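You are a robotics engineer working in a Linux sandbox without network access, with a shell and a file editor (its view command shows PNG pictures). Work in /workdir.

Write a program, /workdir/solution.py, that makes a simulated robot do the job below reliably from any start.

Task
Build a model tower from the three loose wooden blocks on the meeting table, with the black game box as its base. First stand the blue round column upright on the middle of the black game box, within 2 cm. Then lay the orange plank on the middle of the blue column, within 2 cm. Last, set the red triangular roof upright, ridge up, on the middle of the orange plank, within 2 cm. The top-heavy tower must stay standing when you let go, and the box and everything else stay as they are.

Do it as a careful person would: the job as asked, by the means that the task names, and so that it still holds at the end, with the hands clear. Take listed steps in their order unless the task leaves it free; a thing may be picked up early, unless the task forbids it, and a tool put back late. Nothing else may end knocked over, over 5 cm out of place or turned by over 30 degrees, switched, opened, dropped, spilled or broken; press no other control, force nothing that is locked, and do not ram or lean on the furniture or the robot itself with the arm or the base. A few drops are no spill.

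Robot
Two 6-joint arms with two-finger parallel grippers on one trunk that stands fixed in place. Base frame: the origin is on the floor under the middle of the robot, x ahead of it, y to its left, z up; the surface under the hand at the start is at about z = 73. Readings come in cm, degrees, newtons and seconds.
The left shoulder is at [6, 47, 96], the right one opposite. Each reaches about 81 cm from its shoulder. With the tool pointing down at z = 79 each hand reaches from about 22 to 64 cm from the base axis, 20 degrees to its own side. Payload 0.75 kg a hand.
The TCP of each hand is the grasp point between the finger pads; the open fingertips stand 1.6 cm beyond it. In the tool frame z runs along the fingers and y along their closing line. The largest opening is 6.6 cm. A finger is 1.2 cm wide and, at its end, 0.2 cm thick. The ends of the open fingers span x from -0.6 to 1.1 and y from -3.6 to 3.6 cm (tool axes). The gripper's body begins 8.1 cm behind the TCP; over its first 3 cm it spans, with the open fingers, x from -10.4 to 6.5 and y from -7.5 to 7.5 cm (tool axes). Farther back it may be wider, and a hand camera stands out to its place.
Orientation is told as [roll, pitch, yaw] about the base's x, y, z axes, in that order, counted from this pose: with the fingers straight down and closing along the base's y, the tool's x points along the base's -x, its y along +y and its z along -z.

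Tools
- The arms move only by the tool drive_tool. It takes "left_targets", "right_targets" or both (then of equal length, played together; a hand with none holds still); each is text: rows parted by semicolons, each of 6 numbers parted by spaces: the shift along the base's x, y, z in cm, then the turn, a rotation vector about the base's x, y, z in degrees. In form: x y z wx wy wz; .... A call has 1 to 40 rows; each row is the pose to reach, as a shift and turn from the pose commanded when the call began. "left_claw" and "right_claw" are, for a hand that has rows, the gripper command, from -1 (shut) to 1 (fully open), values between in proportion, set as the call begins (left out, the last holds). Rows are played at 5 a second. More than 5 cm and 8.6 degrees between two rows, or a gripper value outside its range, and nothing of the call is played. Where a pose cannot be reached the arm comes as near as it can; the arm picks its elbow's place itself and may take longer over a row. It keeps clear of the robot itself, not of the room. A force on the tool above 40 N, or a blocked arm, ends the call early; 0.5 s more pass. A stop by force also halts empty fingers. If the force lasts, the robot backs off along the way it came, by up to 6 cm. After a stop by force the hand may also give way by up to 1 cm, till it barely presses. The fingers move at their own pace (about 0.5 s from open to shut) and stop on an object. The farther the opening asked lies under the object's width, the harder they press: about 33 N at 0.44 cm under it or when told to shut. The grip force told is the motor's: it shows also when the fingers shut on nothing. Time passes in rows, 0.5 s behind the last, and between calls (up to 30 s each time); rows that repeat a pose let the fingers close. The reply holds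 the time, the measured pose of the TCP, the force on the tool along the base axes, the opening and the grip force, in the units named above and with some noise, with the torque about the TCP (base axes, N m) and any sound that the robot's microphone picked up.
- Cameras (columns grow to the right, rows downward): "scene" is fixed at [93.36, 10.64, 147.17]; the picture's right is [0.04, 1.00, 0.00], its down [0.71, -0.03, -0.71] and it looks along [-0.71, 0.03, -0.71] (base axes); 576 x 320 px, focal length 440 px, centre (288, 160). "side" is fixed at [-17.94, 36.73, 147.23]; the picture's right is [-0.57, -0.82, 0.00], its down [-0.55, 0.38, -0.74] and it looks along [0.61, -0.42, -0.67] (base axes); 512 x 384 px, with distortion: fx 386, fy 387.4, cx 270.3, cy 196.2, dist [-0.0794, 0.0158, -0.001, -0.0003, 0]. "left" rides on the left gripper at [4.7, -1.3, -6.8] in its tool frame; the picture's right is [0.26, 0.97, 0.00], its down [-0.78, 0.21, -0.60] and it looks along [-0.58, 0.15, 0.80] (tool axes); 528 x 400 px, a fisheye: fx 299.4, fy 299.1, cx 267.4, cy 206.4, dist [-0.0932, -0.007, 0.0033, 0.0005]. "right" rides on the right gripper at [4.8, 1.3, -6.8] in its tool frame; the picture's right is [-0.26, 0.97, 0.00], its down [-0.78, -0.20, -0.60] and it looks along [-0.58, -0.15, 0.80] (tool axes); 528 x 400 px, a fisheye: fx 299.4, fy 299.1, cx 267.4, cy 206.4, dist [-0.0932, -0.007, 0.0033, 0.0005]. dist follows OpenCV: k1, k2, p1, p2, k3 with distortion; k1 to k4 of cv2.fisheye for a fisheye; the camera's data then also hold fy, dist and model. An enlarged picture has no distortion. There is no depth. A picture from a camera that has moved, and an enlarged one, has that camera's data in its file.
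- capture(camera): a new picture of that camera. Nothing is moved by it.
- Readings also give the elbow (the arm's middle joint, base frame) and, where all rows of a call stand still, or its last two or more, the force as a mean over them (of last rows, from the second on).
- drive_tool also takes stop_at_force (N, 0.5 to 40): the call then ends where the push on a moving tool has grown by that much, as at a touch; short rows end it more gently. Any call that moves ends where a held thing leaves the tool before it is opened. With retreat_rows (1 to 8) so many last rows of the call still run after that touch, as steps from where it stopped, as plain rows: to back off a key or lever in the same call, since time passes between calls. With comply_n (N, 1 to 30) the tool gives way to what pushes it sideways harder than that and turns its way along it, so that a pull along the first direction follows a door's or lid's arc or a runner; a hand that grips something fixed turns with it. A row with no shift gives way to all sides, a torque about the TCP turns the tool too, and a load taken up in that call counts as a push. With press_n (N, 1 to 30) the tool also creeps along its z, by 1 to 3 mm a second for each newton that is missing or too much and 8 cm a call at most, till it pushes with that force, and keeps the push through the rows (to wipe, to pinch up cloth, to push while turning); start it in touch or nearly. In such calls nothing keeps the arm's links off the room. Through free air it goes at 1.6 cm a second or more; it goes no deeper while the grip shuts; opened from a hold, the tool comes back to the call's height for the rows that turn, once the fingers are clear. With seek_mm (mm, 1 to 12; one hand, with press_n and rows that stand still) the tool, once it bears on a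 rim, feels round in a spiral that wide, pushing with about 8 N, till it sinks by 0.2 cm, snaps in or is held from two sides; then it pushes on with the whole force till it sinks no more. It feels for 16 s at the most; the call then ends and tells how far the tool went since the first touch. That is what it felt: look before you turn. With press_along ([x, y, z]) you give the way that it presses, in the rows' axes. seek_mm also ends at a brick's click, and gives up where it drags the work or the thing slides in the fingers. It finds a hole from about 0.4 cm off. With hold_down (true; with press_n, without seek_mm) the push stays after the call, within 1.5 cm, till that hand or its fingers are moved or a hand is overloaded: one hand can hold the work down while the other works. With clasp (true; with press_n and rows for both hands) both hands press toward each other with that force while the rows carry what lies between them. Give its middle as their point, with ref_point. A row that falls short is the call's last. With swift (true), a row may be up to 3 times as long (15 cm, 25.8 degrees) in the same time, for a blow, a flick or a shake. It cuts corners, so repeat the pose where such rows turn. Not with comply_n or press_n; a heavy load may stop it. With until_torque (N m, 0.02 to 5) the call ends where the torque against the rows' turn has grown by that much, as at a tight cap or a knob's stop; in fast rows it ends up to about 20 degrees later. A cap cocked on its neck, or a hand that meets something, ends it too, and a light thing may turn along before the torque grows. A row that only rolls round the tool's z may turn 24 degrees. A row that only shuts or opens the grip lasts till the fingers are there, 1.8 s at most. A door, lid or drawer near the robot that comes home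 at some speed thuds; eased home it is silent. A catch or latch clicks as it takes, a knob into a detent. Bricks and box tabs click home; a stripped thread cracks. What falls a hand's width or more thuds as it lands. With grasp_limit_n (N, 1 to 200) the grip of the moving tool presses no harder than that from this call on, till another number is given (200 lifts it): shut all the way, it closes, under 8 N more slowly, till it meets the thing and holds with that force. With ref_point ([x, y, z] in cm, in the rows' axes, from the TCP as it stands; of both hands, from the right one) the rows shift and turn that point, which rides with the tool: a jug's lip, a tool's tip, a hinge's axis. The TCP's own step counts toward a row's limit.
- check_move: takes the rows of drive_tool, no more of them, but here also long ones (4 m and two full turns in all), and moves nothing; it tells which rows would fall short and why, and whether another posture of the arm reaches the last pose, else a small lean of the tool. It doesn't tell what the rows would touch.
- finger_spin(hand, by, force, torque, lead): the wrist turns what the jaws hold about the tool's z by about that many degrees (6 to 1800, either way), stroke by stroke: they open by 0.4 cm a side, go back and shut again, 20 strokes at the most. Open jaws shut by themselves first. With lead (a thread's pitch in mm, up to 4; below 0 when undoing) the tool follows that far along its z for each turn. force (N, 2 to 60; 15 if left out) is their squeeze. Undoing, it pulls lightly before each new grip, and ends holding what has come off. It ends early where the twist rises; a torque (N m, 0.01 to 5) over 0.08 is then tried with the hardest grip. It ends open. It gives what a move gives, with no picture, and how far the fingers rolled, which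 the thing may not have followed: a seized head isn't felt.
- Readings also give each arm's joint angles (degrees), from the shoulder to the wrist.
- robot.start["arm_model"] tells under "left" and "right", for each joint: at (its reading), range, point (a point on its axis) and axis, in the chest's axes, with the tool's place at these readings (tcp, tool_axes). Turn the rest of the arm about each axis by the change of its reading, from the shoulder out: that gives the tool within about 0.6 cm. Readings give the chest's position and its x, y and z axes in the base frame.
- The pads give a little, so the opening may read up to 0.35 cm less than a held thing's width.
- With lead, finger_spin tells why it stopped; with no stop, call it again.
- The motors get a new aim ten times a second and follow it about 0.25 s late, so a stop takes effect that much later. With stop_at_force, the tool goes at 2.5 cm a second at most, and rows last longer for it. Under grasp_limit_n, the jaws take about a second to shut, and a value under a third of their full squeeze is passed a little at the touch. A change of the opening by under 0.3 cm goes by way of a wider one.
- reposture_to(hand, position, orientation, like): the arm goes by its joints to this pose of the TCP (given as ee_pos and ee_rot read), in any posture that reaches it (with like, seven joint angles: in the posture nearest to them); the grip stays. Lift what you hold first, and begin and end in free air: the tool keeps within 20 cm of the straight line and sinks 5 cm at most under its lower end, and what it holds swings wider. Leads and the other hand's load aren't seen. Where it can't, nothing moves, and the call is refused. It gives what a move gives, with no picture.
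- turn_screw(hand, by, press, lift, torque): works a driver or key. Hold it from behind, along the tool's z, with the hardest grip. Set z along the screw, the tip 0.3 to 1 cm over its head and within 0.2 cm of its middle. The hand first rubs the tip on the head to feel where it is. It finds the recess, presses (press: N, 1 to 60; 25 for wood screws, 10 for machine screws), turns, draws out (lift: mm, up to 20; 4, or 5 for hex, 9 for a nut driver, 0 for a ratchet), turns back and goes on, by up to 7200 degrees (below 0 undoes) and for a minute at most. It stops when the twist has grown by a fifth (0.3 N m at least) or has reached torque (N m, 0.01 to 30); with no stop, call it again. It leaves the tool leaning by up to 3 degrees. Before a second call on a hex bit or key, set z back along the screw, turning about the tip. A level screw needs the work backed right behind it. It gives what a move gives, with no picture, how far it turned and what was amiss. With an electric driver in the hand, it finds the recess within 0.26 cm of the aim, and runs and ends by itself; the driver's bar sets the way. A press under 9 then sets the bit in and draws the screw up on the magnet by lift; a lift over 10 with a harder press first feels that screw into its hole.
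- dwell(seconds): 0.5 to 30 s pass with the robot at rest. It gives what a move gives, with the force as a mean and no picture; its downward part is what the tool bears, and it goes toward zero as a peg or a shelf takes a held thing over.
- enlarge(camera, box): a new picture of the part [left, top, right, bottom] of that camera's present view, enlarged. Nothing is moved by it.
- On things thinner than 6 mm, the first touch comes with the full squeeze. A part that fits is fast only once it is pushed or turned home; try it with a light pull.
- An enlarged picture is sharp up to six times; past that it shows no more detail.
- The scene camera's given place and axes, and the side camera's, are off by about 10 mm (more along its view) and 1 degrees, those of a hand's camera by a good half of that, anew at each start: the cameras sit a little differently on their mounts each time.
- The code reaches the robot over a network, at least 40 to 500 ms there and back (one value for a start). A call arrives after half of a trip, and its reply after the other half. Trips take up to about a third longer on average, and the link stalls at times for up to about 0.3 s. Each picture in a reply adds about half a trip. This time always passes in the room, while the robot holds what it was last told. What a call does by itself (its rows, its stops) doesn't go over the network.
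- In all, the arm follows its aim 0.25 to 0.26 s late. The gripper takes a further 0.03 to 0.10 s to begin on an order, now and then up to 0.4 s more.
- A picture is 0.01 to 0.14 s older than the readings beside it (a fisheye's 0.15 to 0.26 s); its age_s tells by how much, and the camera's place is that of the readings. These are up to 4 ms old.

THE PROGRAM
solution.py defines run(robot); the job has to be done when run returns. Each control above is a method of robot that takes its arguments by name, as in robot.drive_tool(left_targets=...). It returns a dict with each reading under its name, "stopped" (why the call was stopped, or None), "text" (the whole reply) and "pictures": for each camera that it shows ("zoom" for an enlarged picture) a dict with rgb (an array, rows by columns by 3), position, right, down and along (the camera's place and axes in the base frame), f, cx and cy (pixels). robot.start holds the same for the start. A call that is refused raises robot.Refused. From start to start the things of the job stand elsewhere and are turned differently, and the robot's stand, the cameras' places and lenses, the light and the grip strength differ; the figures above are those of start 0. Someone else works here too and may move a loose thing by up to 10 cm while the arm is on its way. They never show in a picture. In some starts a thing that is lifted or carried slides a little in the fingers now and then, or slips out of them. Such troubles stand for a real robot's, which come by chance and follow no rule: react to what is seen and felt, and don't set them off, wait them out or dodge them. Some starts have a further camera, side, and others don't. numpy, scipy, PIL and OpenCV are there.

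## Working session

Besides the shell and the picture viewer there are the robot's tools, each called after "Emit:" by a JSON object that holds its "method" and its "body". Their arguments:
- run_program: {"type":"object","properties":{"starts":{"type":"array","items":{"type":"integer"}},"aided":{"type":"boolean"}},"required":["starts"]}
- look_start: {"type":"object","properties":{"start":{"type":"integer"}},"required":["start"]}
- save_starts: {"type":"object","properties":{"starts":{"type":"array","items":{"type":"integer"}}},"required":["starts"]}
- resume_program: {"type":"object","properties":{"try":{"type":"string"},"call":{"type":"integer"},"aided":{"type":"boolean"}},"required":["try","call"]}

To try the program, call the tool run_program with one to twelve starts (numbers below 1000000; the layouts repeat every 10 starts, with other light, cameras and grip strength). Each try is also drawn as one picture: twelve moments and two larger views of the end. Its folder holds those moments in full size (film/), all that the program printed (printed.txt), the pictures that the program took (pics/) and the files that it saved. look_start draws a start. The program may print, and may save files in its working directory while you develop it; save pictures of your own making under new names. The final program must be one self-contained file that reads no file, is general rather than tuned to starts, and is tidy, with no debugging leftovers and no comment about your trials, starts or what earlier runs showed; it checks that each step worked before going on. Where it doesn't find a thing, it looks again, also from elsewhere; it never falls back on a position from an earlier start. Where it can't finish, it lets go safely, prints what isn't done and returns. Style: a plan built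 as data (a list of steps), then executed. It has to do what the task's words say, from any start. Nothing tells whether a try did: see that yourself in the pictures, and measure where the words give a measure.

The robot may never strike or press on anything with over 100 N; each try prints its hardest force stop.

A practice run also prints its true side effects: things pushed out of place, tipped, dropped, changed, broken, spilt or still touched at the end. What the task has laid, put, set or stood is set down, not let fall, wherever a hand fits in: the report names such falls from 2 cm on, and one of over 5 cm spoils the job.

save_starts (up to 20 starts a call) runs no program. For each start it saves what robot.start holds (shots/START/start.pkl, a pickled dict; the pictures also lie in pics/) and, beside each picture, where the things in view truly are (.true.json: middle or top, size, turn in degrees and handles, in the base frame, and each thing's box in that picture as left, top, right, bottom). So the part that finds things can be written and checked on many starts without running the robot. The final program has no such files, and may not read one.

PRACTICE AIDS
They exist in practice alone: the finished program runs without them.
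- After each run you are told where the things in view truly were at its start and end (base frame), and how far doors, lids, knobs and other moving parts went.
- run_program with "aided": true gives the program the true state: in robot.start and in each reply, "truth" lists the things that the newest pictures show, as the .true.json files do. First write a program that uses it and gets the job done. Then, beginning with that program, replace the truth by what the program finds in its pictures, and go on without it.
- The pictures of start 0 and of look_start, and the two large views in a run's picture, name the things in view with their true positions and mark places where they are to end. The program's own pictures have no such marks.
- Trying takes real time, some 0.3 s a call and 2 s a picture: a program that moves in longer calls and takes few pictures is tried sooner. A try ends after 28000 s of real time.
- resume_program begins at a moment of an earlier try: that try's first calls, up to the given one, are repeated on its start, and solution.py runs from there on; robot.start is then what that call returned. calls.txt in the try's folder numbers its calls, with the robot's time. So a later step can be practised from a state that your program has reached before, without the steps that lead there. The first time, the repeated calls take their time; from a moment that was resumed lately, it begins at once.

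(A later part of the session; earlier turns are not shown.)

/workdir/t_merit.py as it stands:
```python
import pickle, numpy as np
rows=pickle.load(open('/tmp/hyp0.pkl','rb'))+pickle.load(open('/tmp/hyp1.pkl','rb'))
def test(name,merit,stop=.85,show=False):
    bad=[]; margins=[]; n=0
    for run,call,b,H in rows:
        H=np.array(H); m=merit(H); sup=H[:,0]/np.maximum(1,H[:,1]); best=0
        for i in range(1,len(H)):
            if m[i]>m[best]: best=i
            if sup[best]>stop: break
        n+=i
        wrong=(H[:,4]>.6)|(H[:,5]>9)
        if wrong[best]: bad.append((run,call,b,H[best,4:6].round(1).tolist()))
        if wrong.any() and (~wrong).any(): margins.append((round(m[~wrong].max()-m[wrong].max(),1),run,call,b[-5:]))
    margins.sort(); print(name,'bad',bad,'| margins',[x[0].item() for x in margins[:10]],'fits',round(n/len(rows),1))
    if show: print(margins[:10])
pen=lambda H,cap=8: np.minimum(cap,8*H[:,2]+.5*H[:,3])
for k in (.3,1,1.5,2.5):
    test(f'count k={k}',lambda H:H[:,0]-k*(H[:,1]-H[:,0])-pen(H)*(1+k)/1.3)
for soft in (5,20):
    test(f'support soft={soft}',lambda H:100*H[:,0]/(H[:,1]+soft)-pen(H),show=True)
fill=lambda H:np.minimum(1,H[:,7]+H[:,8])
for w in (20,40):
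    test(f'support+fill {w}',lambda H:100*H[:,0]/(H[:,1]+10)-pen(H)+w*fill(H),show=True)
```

```bash
cd /workdir && cat src/p1_geom.py src/p3_fingers.py src/p5_room.py
```

```text
"""Builds a tower on the black game box: blue column, orange plank, red roof.

The arms' readings are a few degrees off, so every grasp and every set-down is steered by the
hand's own camera: the known shapes of the blocks and the print on the box's lid are fitted to
its pictures, which gives the true pose of the hand against the work.

Lengths are in cm, angles in degrees, poses are 4 x 4 matrices in the base frame.
"""
from collections import Counter
from contextlib import suppress
from copy import copy
from dataclasses import dataclass
from itertools import product

import cv2
import numpy as np
from scipy.linalg import block_diag
from scipy.ndimage import distance_transform_edt, gaussian_filter, gaussian_filter1d, map_coordinates
from scipy.spatial import ConvexHull
from scipy.spatial.transform import Rotation

TABLE_Z = 73.0
BOX_SIZE = np.array([28.0, 19.0, 4.0])
LID_Z = TABLE_Z + BOX_SIZE[2]
WORK_MIDDLE = np.array([45.0, 0.0])
UP = np.array([0.0, 0.0, 1.0])
FINGERS_DOWN = np.diag([-1.0, 1.0, -1.0])
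FIRM = (1e-3,) * 6                      # the slack of a pose that is taken as known


class Trouble(Exception):
    """A step did not work out; the message tells what was seen or felt."""

    most_repeats = 5                    # how often the same may happen before the job is given up


class Dropped(Trouble):
    """A block has left the fingers at some place."""

    most_repeats = 12

    def __init__(self, block, place):
        super().__init__(f"the {block.name} is no longer between the fingers")
        self.block, self.place = block, place


class Hopeless(Trouble):
    """A trouble that no further try would get round."""

    most_repeats = 1


# ---------------------------------------------------------------- geometry

def rot(vector):
    return Rotation.from_rotvec(vector, degrees=True).as_matrix()


def turn_of(matrix):
    return Rotation.from_matrix(matrix).as_rotvec(degrees=True)


def pose(position=(0, 0, 0), axes=np.eye(3)):
    """One pose, or a stack of them."""
    stack = np.broadcast_shapes(np.shape(position)[:-1], np.shape(axes)[:-2])
    result = np.tile(np.eye(4), stack + (1, 1))
    result[..., :3, :3], result[..., :3, 3] = axes, position
    return result


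def inverse(frame):
    return np.linalg.inv(frame)


def apply(frame, points):
    """Points of a frame in the base frame; with a stack of frames, for each of them."""
    points = np.asarray(points, float)
    origin = frame[..., None, :3, 3] if frame.ndim > 2 and points.ndim > 1 else frame[..., :3, 3]
    return points @ np.swapaxes(frame[..., :3, :3], -1, -2) + origin


def moved(frame, step):
    """The frame shifted by step[:3] and turned about its own origin by step[3:]."""
    step = np.pad(np.asarray(step, float), (0, 6 - len(step)))
    return pose(frame[..., :3, 3] + step[:3], rot(step[3:]) @ frame[..., :3, :3])


def step_between(start, end):
    return np.r_[end[:3, 3] - start[:3, 3], turn_of(end[:3, :3] @ start[:3, :3].T)]


def doubt_of(slack):
    """The covariance of a pose that may be off by about this shift and turn."""
    return np.diag(np.square(slack))


def norm(vectors):
    return np.linalg.norm(vectors, axis=-1)


def unit(vectors):
    return vectors / np.maximum(norm(vectors), 1e-9)[..., None]


def wrap(angle, period=360.0):
    return (angle + period / 2) % period - period / 2


def bearing(vector):
    return np.degrees(np.arctan2(vector[..., 1], vector[..., 0]))


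def angle_about(axis, start, end):
    return np.degrees(np.arctan2(np.sum(np.cross(start, end) * axis, -1), np.sum(start * end, -1)))


def tilt_of(direction):
    return np.degrees(np.arccos(np.clip(direction[..., 2], -1, 1)))


def along_line(start, end, spacing, trim=0.0):
    """Evenly spread points of a segment, and its direction at each of them."""
    start, end = np.asarray(start, float), np.asarray(end, float)
    length, direction = norm(end - start), unit(end - start)
    count = max(1, round((length - 2 * trim) / spacing))
    marks = trim + (np.arange(count) + 0.5) / count * (length - 2 * trim)
    return start + marks[:, None] * direction, np.tile(direction, (count, 1))


# ---------------------------------------------------------------- pictures

class View:
    """A picture and its camera, which sits at `mount` on a `carrier` (a hand, or itself)."""

    def __init__(self, picture, carrier, doubt=doubt_of(FIRM), mount=np.eye(4)):
        self.rgb = cv2.GaussianBlur(picture["rgb"].astype(np.float32), (0, 0), 0.7)
        self.size = np.array(self.rgb.shape[1::-1])
        self.focal = np.array([picture["f"], picture.get("fy", picture["f"])], float)
        self.centre = np.array([picture["cx"], picture["cy"]]) - 0.5
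        self.dist = np.asarray(picture.get("dist", np.zeros(5)), float)
        self.fisheye = picture.get("model") == "fisheye"
        self.carrier, self.doubt, self.mount = carrier, doubt, mount
        self.dark_rim = np.zeros(self.rgb.shape[:2], bool)
        if self.fisheye:
            rows, columns = np.indices(self.dark_rim.shape)
            self.dark_rim = np.hypot(columns - self.centre[0], rows - self.centre[1]) > 0.93 * self.focal[0]
        self.fingers = np.zeros_like(self.dark_rim)     # pixels that show the camera's own fingers
        self.opening = 0.0                              # their gap, in which they hide nothing
        self.held = None                                # a block in the carrier, with its pose there
        self.screens = {}                               # poses of the blocks that may hide others

    @property
    def camera(self):
        return self.carrier @ self.mount

    def pixels(self, points):
        """Where points of the base frame fall; those out of the lens's field land far outside."""
        local = apply(inverse(self.camera), points)
        radius = np.maximum(norm(local[..., :2]), 1e-9)
        angle = np.arctan2(radius, local[..., 2])
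        if self.fisheye:
            flat = local[..., :2] * (self._fisheye_radius(np.minimum(angle, 1.7)) / radius)[..., None]
        else:
            flat = local[..., :2] * (np.tan(np.minimum(angle, 1.1)) / radius)[..., None]
            flat = self._distorted(flat)
        return flat * self.focal + self.centre

    def rays(self, pixels):
        """Directions in the base frame that the pixels look along."""
        seen = (np.asarray(pixels, float) - self.centre) / self.focal
        if self.fisheye:
            radius = np.maximum(norm(seen), 1e-9)
            angle = radius.copy()
            for _ in range(12):
                angle = np.minimum(angle + radius - self._fisheye_radius(angle), 1.5)
            flat = seen * (np.tan(angle) / radius)[..., None]
        else:
            flat = seen
            for _ in range(8):
                flat = flat + seen - self._distorted(flat)
        local = np.concatenate([flat, np.ones_like(flat[..., :1])], axis=-1)
        return unit(local) @ self.camera[:3, :3].T

    def on_level(self, pixels, height):
        """The points at that height which the pixels show."""
        rays, eye = self.rays(pixels), self.camera[:3, 3]
        return eye + rays * ((height - eye[2]) / np.minimum(rays[..., 2], -1e-3))[..., None]

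    def shows(self, pixels, points=None):
        """Whether the pixels, which are to show these points, lie in the picture and are not covered."""
        inside = np.all((pixels >= 1) & (pixels <= self.size - 2), axis=-1)
        column, row = np.moveaxis(np.clip(pixels + 0.5, 0, self.size - 1).astype(int), -1, 0)
        covered = self.fingers[row, column]
        if points is not None:
            covered = covered & (abs(apply(inverse(self.carrier), points)[..., 1]) > self.opening / 2 + 0.4)
        return inside & ~covered & ~self.dark_rim[row, column]

    def sees(self, points, shape=None):
        """Whether no known thing, other than their own shape, stands before the points."""
        clear = np.ones(points.shape[:-1], bool)
        held = {self.held[0]: self.carrier @ self.held[1]} if self.held else {}
        for block, frame in {**self.screens, **held}.items():
            if block is not shape:
                clear &= ~block.covers(frame, self.camera[:3, 3], points)
        return clear

    def scale(self, points):
        """Pixels per cm at these points."""
        return self.focal[0] / norm(points - self.camera[:3, 3])

    def play(self, point):
        """By how many pixels a point may be off, given the doubt about the camera's place."""
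        shift, turn = np.sqrt(np.diag(self.doubt).reshape(2, 3).mean(1))
        return shift * self.scale(point) + np.radians(turn) * self.focal[0]

    def sample(self, pixels, image=None):
        image = self.rgb if image is None else image
        where = [pixels[..., 1], pixels[..., 0]]
        if image.ndim == 2:
            return map_coordinates(image, where, order=1, mode="nearest")
        return np.stack([self.sample(pixels, image[..., c]) for c in range(image.shape[2])], -1)

    def _fisheye_radius(self, angle):
        return angle * np.polyval([*self.dist[3::-1], 1.0], angle ** 2)

    def _distorted(self, flat):
        k1, k2, p1, p2, k3 = self.dist
        x, y = flat[..., 0], flat[..., 1]
        r2 = x * x + y * y
        gain = np.polyval([k3, k2, k1, 1.0], r2)
        return np.stack([x * gain + 2 * p1 * x * y + p2 * (r2 + 2 * x * x),
                         y * gain + p1 * (r2 + 2 * y * y) + 2 * p2 * x * y], -1)


def told_pose(picture):
    axes = np.column_stack([picture["right"], picture["down"], picture["along"]])
    return pose(picture["position"], Rotation.from_matrix(axes).as_matrix())


# ---------------------------------------------------------------- the fingers

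class Fingers:
    """The outline of both fingers as the hand's camera sees it, in the tool frame."""

    # x, y beyond the pad, z: down the edge that is far from the camera, over the tip, and up again
    OUTLINE = np.array([[-1.76, 0.46, -3.0], [-0.14, 0.03, 1.63], [0.87, 0.03, 1.63], [0.87, 0.2, 1.63],
                        [1.79, 2.22, -3.0]])
    KNUCKLE = np.array([[2.9, 2.6, -4.6], [2.6, 3.0, -6.0], [-1.0, 3.0, -7.5], [-3.0, 0.8, -6.5]])

    def __init__(self, opening):
        self.opening = opening

    def _placed(self, corners, side):
        return (corners + [0, self.opening / 2, 0]) * [1, side, 1]

    def edges(self, view, frame, reach):
        lines = []
        for side in (-1, 1):
            outline = self._placed(self.OUTLINE, side)[::side]
            lines += [along_line(start, end, 0.12, trim=0.05) for start, end in zip(outline, outline[1:])]
        points, tangents = (np.vstack(part) for part in zip(*lines))
        scan = Scan(view, apply(frame, points), tangents @ frame[:3, :3].T, reach)
        inner, outer = scan.behind(scan.colours), scan.ahead(scan.colours)
        grey = np.clip((0.3 - norm(tint(inner))) / 0.15, 0, 1) * np.clip((170 - inner.mean(-1)) / 60, 0, 1)
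        unlike = np.clip(np.maximum(norm(tint(outer)) / 0.25, outer.mean(-1) / 60 - 1.5), 0.2, 1)
        return scan.best(norm(scan.slope), grey * unlike)

    def cover(self, view):
        """Marks the fingers in a view of their own hand."""
        mask = np.zeros(view.fingers.shape, np.uint8)
        for side in (-1, 1):
            corners = self._placed(np.vstack([self.OUTLINE, self.KNUCKLE]), side)
            line = np.vstack([along_line(start, end, 0.2)[0]
                              for start, end in zip(corners, np.roll(corners, -1, axis=0))])
            cv2.fillPoly(mask, [np.int32(view.pixels(apply(view.carrier, line)))], 1)
        view.fingers, view.opening = cv2.dilate(mask, np.ones((5, 5))) > 0, self.opening


def fit_mount(picture, told_mount, opening):
    """Where a hand's camera truly sits, judged by the fingers in its picture, and how sure that is."""
    view = View(picture, told_mount, doubt_of((0.6, 0.6, 0.6, 0.4, 0.4, 0.4)))
    fits = [fit(view, Fingers(opening), np.eye(4), FIRM, narrowing(30, 6), moved(told_mount, shift))
            for shift in np.vstack([np.zeros(3), 0.45 * np.eye(3), -0.45 * np.eye(3)])]
    best = max(fits, key=lambda result: result.support)
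    return best.view.carrier, best.support


# ---------------------------------------------------------------- free space

class Room:
    """Where a hand may be. Space is free from where a camera saw table or floor through it, upward."""

    CELL = 1.5
    LOW, HIGH = np.array([9.0, -63.0, TABLE_Z]), np.array([90.0, 63.0, 116.0])

    def __init__(self):
        marks = [np.arange(low, high, self.CELL) for low, high in zip(self.LOW, self.HIGH)]
        self.cells = np.stack(np.meshgrid(*marks, indexing="ij"), -1)
        self.ground = self.cells[:, :, 0]
        rise = np.maximum(0, self.cells[..., 2] - PLATE.high[2])
        self.free = self.cells[..., 0] < PLATE.high[0] + 5 + 0.7 * rise     # the arms' own room
        self.taken = np.zeros(self.ground.shape[:2], bool)      # some other thing was seen there
        self.wood = np.zeros_like(self.taken)                   # the table's top was seen there
        self.danger = np.zeros(self.free.shape)

    def add(self, view):
        """Takes in a view; the known things that screen it count as free, as they are avoided anyway."""
        wood, bare, coloured = self._classify(view)
        pixels = view.pixels(self.cells)
        shown = view.shows(pixels)
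        column, row = np.moveaxis(np.clip(pixels + 0.5, 0, view.size - 1).astype(int), -1, 0)
        self.free |= shown & bare[row, column] & (self.cells[..., 2] < view.camera[2, 3] - 3)
        on_ground = shown[..., 0] & view.sees(self.ground)
        self.wood |= on_ground & wood[row, column][..., 0]
        self.taken |= on_ground & coloured[row, column][..., 0]
        for block, frame in view.screens.items():
            self.free[..., 0] |= block.gap(frame, self.ground) < 1.5
        filled = ~np.logical_or.accumulate(self.free, axis=2)
        self.danger = gaussian_filter(filled * np.where(self.taken, 1.0, 0.3)[..., None], 1.0)

    def danger_at(self, points):
        index = np.moveaxis((points - self.LOW) / self.CELL, -1, 0)
        return map_coordinates(self.danger, index, order=1, mode="nearest")

    def on_table(self, points):
        return map_coordinates(self.wood, ((points - self.LOW) / self.CELL)[:, :2].T, order=0)

    def spots(self, poses):
        """Places on the table with room for a block and a hand."""
        inland = distance_transform_edt(np.pad(self.wood, 1))[1:-1, 1:-1] * self.CELL
        spots = self.ground[::2, ::2][inland[::2, ::2] > 5.5]
        for block, frame in poses.items():
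            spots = spots[block.gap(frame, spots) > 6.0]
        return spots

    @staticmethod
    def _classify(view):
        """The pixels that show the table's wood, those that show table or floor, and all but greys."""
        red, green, blue = np.moveaxis(cv2.GaussianBlur(view.rgb, (0, 0), 1.5), -1, 0)
        redness = (red - green) / (red + 20)
        wood = (redness > 0.27) & (redness < 0.47) & (green > blue)
        level = np.percentile(red[wood], 60) if wood.any() else 255
        bare = (redness / 0.37 + 0.8 * blue / level > 1.05) & (redness < 0.47) & ~view.fingers
        bare = cv2.morphologyEx(np.uint8(bare), cv2.MORPH_CLOSE, np.ones((3, 3)))
        count, parts = cv2.connectedComponents(cv2.morphologyEx(bare, cv2.MORPH_OPEN, np.ones((5, 5))))
        on_table = np.bincount(parts[wood], minlength=count) > 0.015 * wood.size
        bare = on_table[parts] & (parts > 0)
        return wood & bare, bare, abs(red - blue) > 0.2 * (red + 20)
```

```bash
cd /workdir && cat src/p6_arm.py
```

```text
# ---------------------------------------------------------------- the arms

PINCH = np.array([0.35, 0.0, 1.1])      # where the fingertips grip, in the tool frame
WRIST = np.array([0.0, 0.0, -20.0])
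ARM_LENGTH = 60.6                       # from the shoulder to the wrist
FULLY_OPEN = 6.6
SAG = 2.0                               # how far the tool trails below its command when it rises
LEADS = (-1.2, -1.2, -1, -4, -4, -4), (1.2, 1.2, 3, 4, 4, 4)    # least and most by which it trails at rest
STAND_OFF = pose([1.5, 0, -8.0])        # from a grip to where the hand looks at it, in the tool frame
HAND_BODY = np.vstack([cuboid((-3.5, 0, 3.5), np.linspace(-7.5, 7.5, 6), (-12, -8.1)),
                       cuboid((-10.4, -7), (-3, 0, 3), (-14, -11, -8.1)),
                       cuboid((3.5, 6.2), (-3, 0, 3), (-10, -6.7)),
                       cuboid((-3.5, 3.5), (-3.5, 0, 3.5), (-23, -19, -15.5))])
FINGER_BODY = np.array([[-0.14, 0.3, 1.63], [0.87, 0.3, 1.63], [-1.0, 0.3, -0.7], [1.3, 1.3, -0.7],
                        [-1.8, 0.5, -3.0], [1.8, 2.3, -3.0], [-3.0, 0.8, -5.5], [3.0, 3.1, -5.5]])


def posture(shoulder, poses):
    """For poses of a tool: the arm's stretch, the wrist's three angles and points of the forearm."""
    wrist, fingers = apply(poses, WRIST), poses[..., :3, 2]
    line, stretch = unit(wrist - shoulder), norm(wrist - shoulder)
    level = unit(np.cross(UP, line))
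    bend = np.arccos(np.minimum(stretch / ARM_LENGTH, 1))[..., None]
    forearm = line * np.cos(bend) + np.cross(level, line) * np.sin(bend)
    hinge = unit(np.cross(forearm, fingers))
    angles = (angle_about(forearm, level, hinge), angle_about(hinge, forearm, fingers),
              angle_about(fingers, hinge, poses[..., :3, 1]))
    points = [wrist - back * forearm + 3 * (side * level - UP) for back in (5, 10, 15) for side in (-1, 1)]
    return stretch, angles, np.stack(points, -2)


def hand_pose(pinch, yaw, lean):
    """The tool's pose with the fingertips at a point, facing `yaw` and leaning forward by `lean`."""
    return pose(pinch, rot([0, 0, yaw]) @ rot([0, -lean, 0]) @ FINGERS_DOWN) @ pose(-PINCH)


def blend(start, end, shares, anchor=PINCH, spin=0.0):
    """Poses between two poses; the anchor goes straight, and `spin` adds a full turn either way."""
    yaw = wrap(bearing(end[:3, 1]) - bearing(start[:3, 1])) + spin
    rest = turn_of(rot([0, 0, -yaw]) @ end[:3, :3] @ start[:3, :3].T)
    shares = np.asarray(shares, float)[:, None]
    axes = rot(shares * yaw * UP) @ rot(shares * rest) @ start[:3, :3]
    return pose((1 - shares) * apply(start, anchor) + shares * apply(end, anchor), axes) @ pose(-anchor)


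def paced(path, stride, turn):
    """The path in even steps, no longer than `stride` cm and `turn` degrees."""
    steps = np.array([step_between(*pair) for pair in zip(path, path[1:])])
    ticks = np.r_[0, np.cumsum(np.maximum(norm(steps[:, :3]) / stride, norm(steps[:, 3:]) / turn) + 1e-6)]
    count = int(np.ceil(ticks[-1]))
    places = np.interp(np.linspace(0, ticks[-1], count + 1), ticks, np.arange(len(path)))
    starts = np.minimum(places.astype(int), len(steps) - 1)
    return np.array([moved(path[start], steps[start] * share)
                     for start, share in zip(starts, places - starts)])


class Errors:
    """How a tool lies against its reading: by a lasting part, and one that changes with the posture."""

    LASTING = (0.6, 0.6, 0.3, 2.0, 2.3, 1.2, 4.0)   # a shift; turns about the arm's axes and the tool's z
    PASSING = (0.4, 0.4, 0.35, 1.1, 1.1, 1.1)
    MEMORY = 40.0                                   # the way over which the passing part is forgotten

    def __init__(self, shoulder):
        self.shoulder = shoulder
        self.unknown = doubt_of(self.LASTING + self.PASSING)
        self.values, self.covariance = np.zeros(len(self.unknown)), self.unknown

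    def step(self, tool):
        return self._effect(tool) @ self.values

    def doubt(self, tool):
        return self._effect(tool) @ self.covariance @ self._effect(tool).T

    def learn(self, tool, correction, doubt):
        """Takes in a correction of the tool's pose, and the doubt that remains after it."""
        gain = self.covariance @ self._effect(tool).T @ np.linalg.inv(self.doubt(tool))
        self.values = self.values + gain @ correction
        self.covariance = self.covariance + gain @ (doubt - self.doubt(tool)) @ gain.T

    def fade(self, step):
        """Allows for a move of the tool."""
        way = 0.5 + norm(step[:3]) + 0.3 * norm(step[3:])
        kept = np.repeat([1, np.exp(-way / self.MEMORY)], [len(self.LASTING), len(self.PASSING)])
        self.values = kept * self.values
        self.covariance = np.outer(kept, kept) * self.covariance + (1 - kept ** 2) * self.unknown

    def _effect(self, tool):
        ahead = unit((apply(tool, WRIST) - self.shoulder) * [1, 1, 0])
        axes = np.array([ahead, np.cross(UP, ahead), UP, tool[:3, 2]])
        turns = np.hstack([np.radians(np.cross(axes, 12 * tool[:3, 2])), axes])
        return np.hstack([np.eye(6, 3), turns.T, np.eye(6)])


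class Hand:
    """One arm with its gripper and camera. Its poses are true ones, as far as pictures have told."""

    def __init__(self, robot, side):
        self.robot, self.side = robot, side
        self.sign = 1 if side == "left" else -1
        self.shoulder = np.array([6.0, 47.0 * self.sign, 96.0])
        self.errors = Errors(self.shoulder)
        self.lead = np.zeros(6)         # of the command against the reading
        self.load = None                # the block that it holds
        self.hold = None                # that block's pose in the tool frame
        self.parked = False
        self.reading = np.eye(4)
        self._read(robot.start)
        self.last_view = None
        self.mount = None
        self.mounts = []                # the camera's place as judged from pictures of the open fingers

    @property
    def pose(self):
        return moved(self.reading, self.errors.step(self.reading))

    @property
    def doubt(self):
        return self.errors.doubt(self.reading)

    @property
    def play(self):
        """How far the tool may lie beside where it is believed to."""
        return np.sqrt(np.trace(self.doubt[:2, :2]))

    def learn(self, view):
        """Takes in where a view of its camera has shown the tool to be."""
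        correction = step_between(self.reading, view.carrier) - self.errors.step(self.reading)
        self.errors.learn(self.reading, correction, view.doubt)

    def calibrate(self, picture):
        told = inverse(self.reading) @ told_pose(picture)
        mount, support = fit_mount(picture, told, self.opening)
        self.mounts.append((step_between(told, mount), support ** 8))
        steps, weights = zip(*self.mounts)
        self.mount = moved(told, np.average(steps, 0, np.add(weights, 1e-6)))

    def capture(self):
        self._read(self.robot.dwell(seconds=0.5))
        self._check_load()
        return self.robot.capture(camera=self.side)["pictures"][self.side]

    def view(self, picture, screens):
        view = self.last_view = View(picture, self.pose, self.doubt, self.mount)
        view.screens, view.held = screens, (self.load, self.hold) if self.load else None
        Fingers(self.opening).cover(view)
        return view

    def follow(self, path):
        """Moves along a path through free air, and comes to rest on or a little above its end."""
        path = paced(path, *((1.6, 5.0) if self.load else (2.5, 7.0)))
        start = moved(self.reading, self.lead)
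        leads = np.outer(np.linspace(1, 0, len(path)), self.lead * [1, 1, 0, 1, 1, 1]) + [0, 0, SAG, 0, 0, 0]
        commands = [moved(self._as_read(frame), lead) for frame, lead in zip(path, leads)]
        for first in range(0, len(commands), 24):
            batch = commands[first:first + 24]
            self._drive([step_between(start, command) for command in batch])
            start = batch[-1]
            if norm(self.reading[:3, 3] - start[:3, 3]) > 5:
                raise Trouble(f"the {self.side} arm fell short of its path")

    def ease(self, goal, stride=1.0, tolerance=0.15, tries=3):
        """Closes in on a pose in short steps, each corrected by the readings, unless it has sunk past it."""
        count = int(np.ceil(norm(apply(goal, PINCH) - apply(self.pose, PINCH)) / stride + 1e-6))
        shares = np.minimum(np.arange(count + tries) + 1, count) / count
        for index, stage in enumerate(blend(self.pose, goal, shares)):
            miss = step_between(self.reading, self._as_read(stage))
            if index >= count and (miss[2] > 0.3 or norm(miss[:3]) < tolerance and norm(miss[3:]) < 1.2):
                break
            if norm(miss[:3]) > stride + 5:
                raise Trouble(f"the {self.side} arm does not follow")
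            rows = int(max(norm(miss[:3]) / 1.0, norm(miss[3:]) / 3.0)) + 1
            self._drive([miss * (row + 1) / rows for row in range(rows)])

    def touch_down(self, gap, patience=1.0):
        """Sinks till the held block is felt to rest, and says whether it does.

        Friction holds the arm up as well, so before the gap is closed the command has to go on
        in vain by as much as `patience`.
        """
        floor, pressed = self.reading[2, 3] - gap, 0.0
        while self.reading[2, 3] > floor - 1.4:
            height = self.reading[2, 3]
            step = np.clip(height - floor - 0.1, 0.2, 0.4)
            self._drive([np.r_[-step * UP, 0, 0, 0]])
            sunk = height - self.reading[2, 3]
            pressed = pressed + step - sunk if sunk < step / 2 else 0.0
            if pressed > (patience if self.reading[2, 3] > floor + 0.15 else 0.1):
                if pressed > 0.45:
                    self._drive([np.r_[(pressed - 0.2) * UP, 0, 0, 0]])
                return True
        return False

    def wipe(self, shift):
        """Sinks till it pushes lightly on what is below, keeps that up through a shift, and rises."""
        shares = np.clip(np.arange(-14, 26) / 24, 0, 1)
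        self._drive(np.outer(shares, np.r_[shift, 0, 0, 0]), press_n=5, press_along=[0, 0, -1])
        self._drive(np.outer(range(2, 9, 2), np.r_[UP, 0, 0, 0]))
        self.lead[2] = SAG

    def back_off(self):
        self.follow(np.array([self.pose, self.pose @ STAND_OFF]))

    def shut(self):
        self._drive(np.zeros((5, 6)), claw=-1)

    def take_up(self, block, frame):
        """Notes that it holds a block that lay in this pose; the fingers have squared and centred it."""
        hold = inverse(self.pose) @ frame
        across = hold[:3, 1] * np.sign(hold[1, 1] or 1)
        turn = unit(np.cross(across, [0, 1, 0])) * np.degrees(np.arccos(min(across[1], 1)))
        middle = apply(hold, block.middle) * [1, 0, 1]
        self.load, self.hold = block, pose(middle, rot(turn) @ hold[:3, :3]) @ pose(-block.middle)

    def release(self):
        self.load = self.hold = None
        self._drive(np.zeros((4, 6)), claw=1)

    def _as_read(self, true_pose):
        return moved(true_pose, -self.errors.step(true_pose))

    def _drive(self, rows, claw=None, **order):
        command = moved(moved(self.reading, self.lead), rows[-1])
        order[f"{self.side}_targets"] = "; ".join(" ".join(f"{value:.3f}" for value in row) for row in rows)
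        if claw is not None:
            order[f"{self.side}_claw"] = claw
        self.parked = False
        try:
            reply = self.robot.drive_tool(**order)
        except self.robot.Refused as refusal:
            raise Trouble(f"a move was refused: {refusal}") from refusal
        self._read(reply)
        self.lead = np.zeros(6) if reply["stopped"] else np.clip(step_between(self.reading, command), *LEADS)
        self._check_load()
        if reply["stopped"]:
            raise Trouble(f"the {self.side} arm was stopped: {reply['stopped']}")

    def _check_load(self):
        if self.load and self.opening < 1.5:
            lost, self.load, self.hold = self.load, None, None
            raise Dropped(lost, self.pose[:3, 3])

    def _read(self, reply):
        turn = Rotation.from_euler("xyz", reply[f"{self.side}_ee_rot"], degrees=True).as_matrix()
        before, self.reading = self.reading, pose(reply[f"{self.side}_ee_pos"], turn @ FINGERS_DOWN)
        self.errors.fade(step_between(before, self.reading))
        self.opening = float(reply[f"{self.side}_grip_width"])
```

```bash
cd /workdir && export OMP_NUM_THREADS=1 && ls -la /tmp/hyp*.pkl && cat > t_merit2.py <<'EOF'
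exec(open('t_merit.py').read().split("pen=lambda")[0])
pen=lambda H,cap=8,a=8,b=.5: np.minimum(cap,a*H[:,2]+b*H[:,3])
for soft in (20,30):
  for cap in (8,12,16):
    test(f'soft={soft} cap={cap}',lambda H:100*H[:,0]/(H[:,1]+soft)-pen(H,cap))
EOF
python t_merit2.py | cut -c1-420
```

```text
-rw-r--r-- 1 agent agent 4575601 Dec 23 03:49 /tmp/hyp0.pkl
-rw-r--r-- 1 agent agent 4589934 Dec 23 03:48 /tmp/hyp1.pkl
soft=20 cap=8 bad [('006_start1', 73, 'orange plank', [0.3, 24.1]), ('006_start1', 77, 'orange plank', [0.5, 21.5]), ('006_start1', 86, 'orange plank', [0.5, 21.6]), ('006_start1', 90, 'orange plank', [0.6, 21.5])] | margins [-29.7, -18.6, -15.8, -15.4, 0.3, 0.9, 1.5, 1.6, 1.9, 2.3] fits 8.1
soft=20 cap=12 bad [('006_start1', 73, 'orange plank', [0.3, 24.1]), ('006_start1', 77, 'orange plank', [0.5, 21.5]), ('006_start1', 86, 'orange plank', [0.5, 21.6]), ('006_start1', 90, 'orange plank', [0.6, 21.5])] | margins [-26.0, -22.6, -11.8, -11.4, 1.6, 1.9, 2.0, 2.2, 2.3, 2.3] fits 8.1
soft=20 cap=16 bad [('006_start1', 73, 'orange plank', [0.3, 24.1]), ('006_start1', 77, 'orange plank', [0.5, 21.5]), ('006_start1', 86, 'orange plank', [0.5, 21.6]), ('006_start1', 90, 'orange plank', [0.6, 21.5])] | margins [-25.4, -23.9, -9.4, -8.9, 1.9, 2.0, 2.2, 2.3, 2.3, 2.6] fits 8.1
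soft=30 cap=8 bad [('006_start1', 73, 'orange plank', [0.3, 24.1]), ('006_start1', 77, 'orange plank', [0.5, 21.5]), ('006_start1', 86, 'orange plank', [0.5, 21.6]), ('006_start1', 90, 'orange plank', [0.6, 21.5])] | margins [-27.0, -18.2, -15.1, -14.4, 0.1, 1.6, 1.8, 1.8, 1.8, 2.0] fits 8.2
soft=30 cap=12 bad [('006_start1', 73, 'orange plank', [0.3, 24.1]), ('006_start1', 77, 'orange plank', [0.5, 21.5]), ('006_start1', 86, 'orange plank', [0.5, 21.6]), ('006_start1', 90, 'orange plank', [0.6, 21.5])] | margins [-23.4, -22.2, -11.1, -10.4, 1.6, 1.8, 1.8, 1.8, 2.0, 2.3] fits 8.2
soft=30 cap=16 bad [('006_start1', 73, 'orange plank', [0.3, 24.1]), ('006_start1', 77, 'orange plank', [0.5, 21.5]), ('006_start1', 86, 'orange plank', [0.5, 21.6]), ('006_start1', 90, 'orange plank', [0.6, 21.5])] | margins [-25.0, -21.2, -8.6, -8.0, 1.6, 1.8, 1.8, 1.8, 2.0, 2.3] fits 8.2
```

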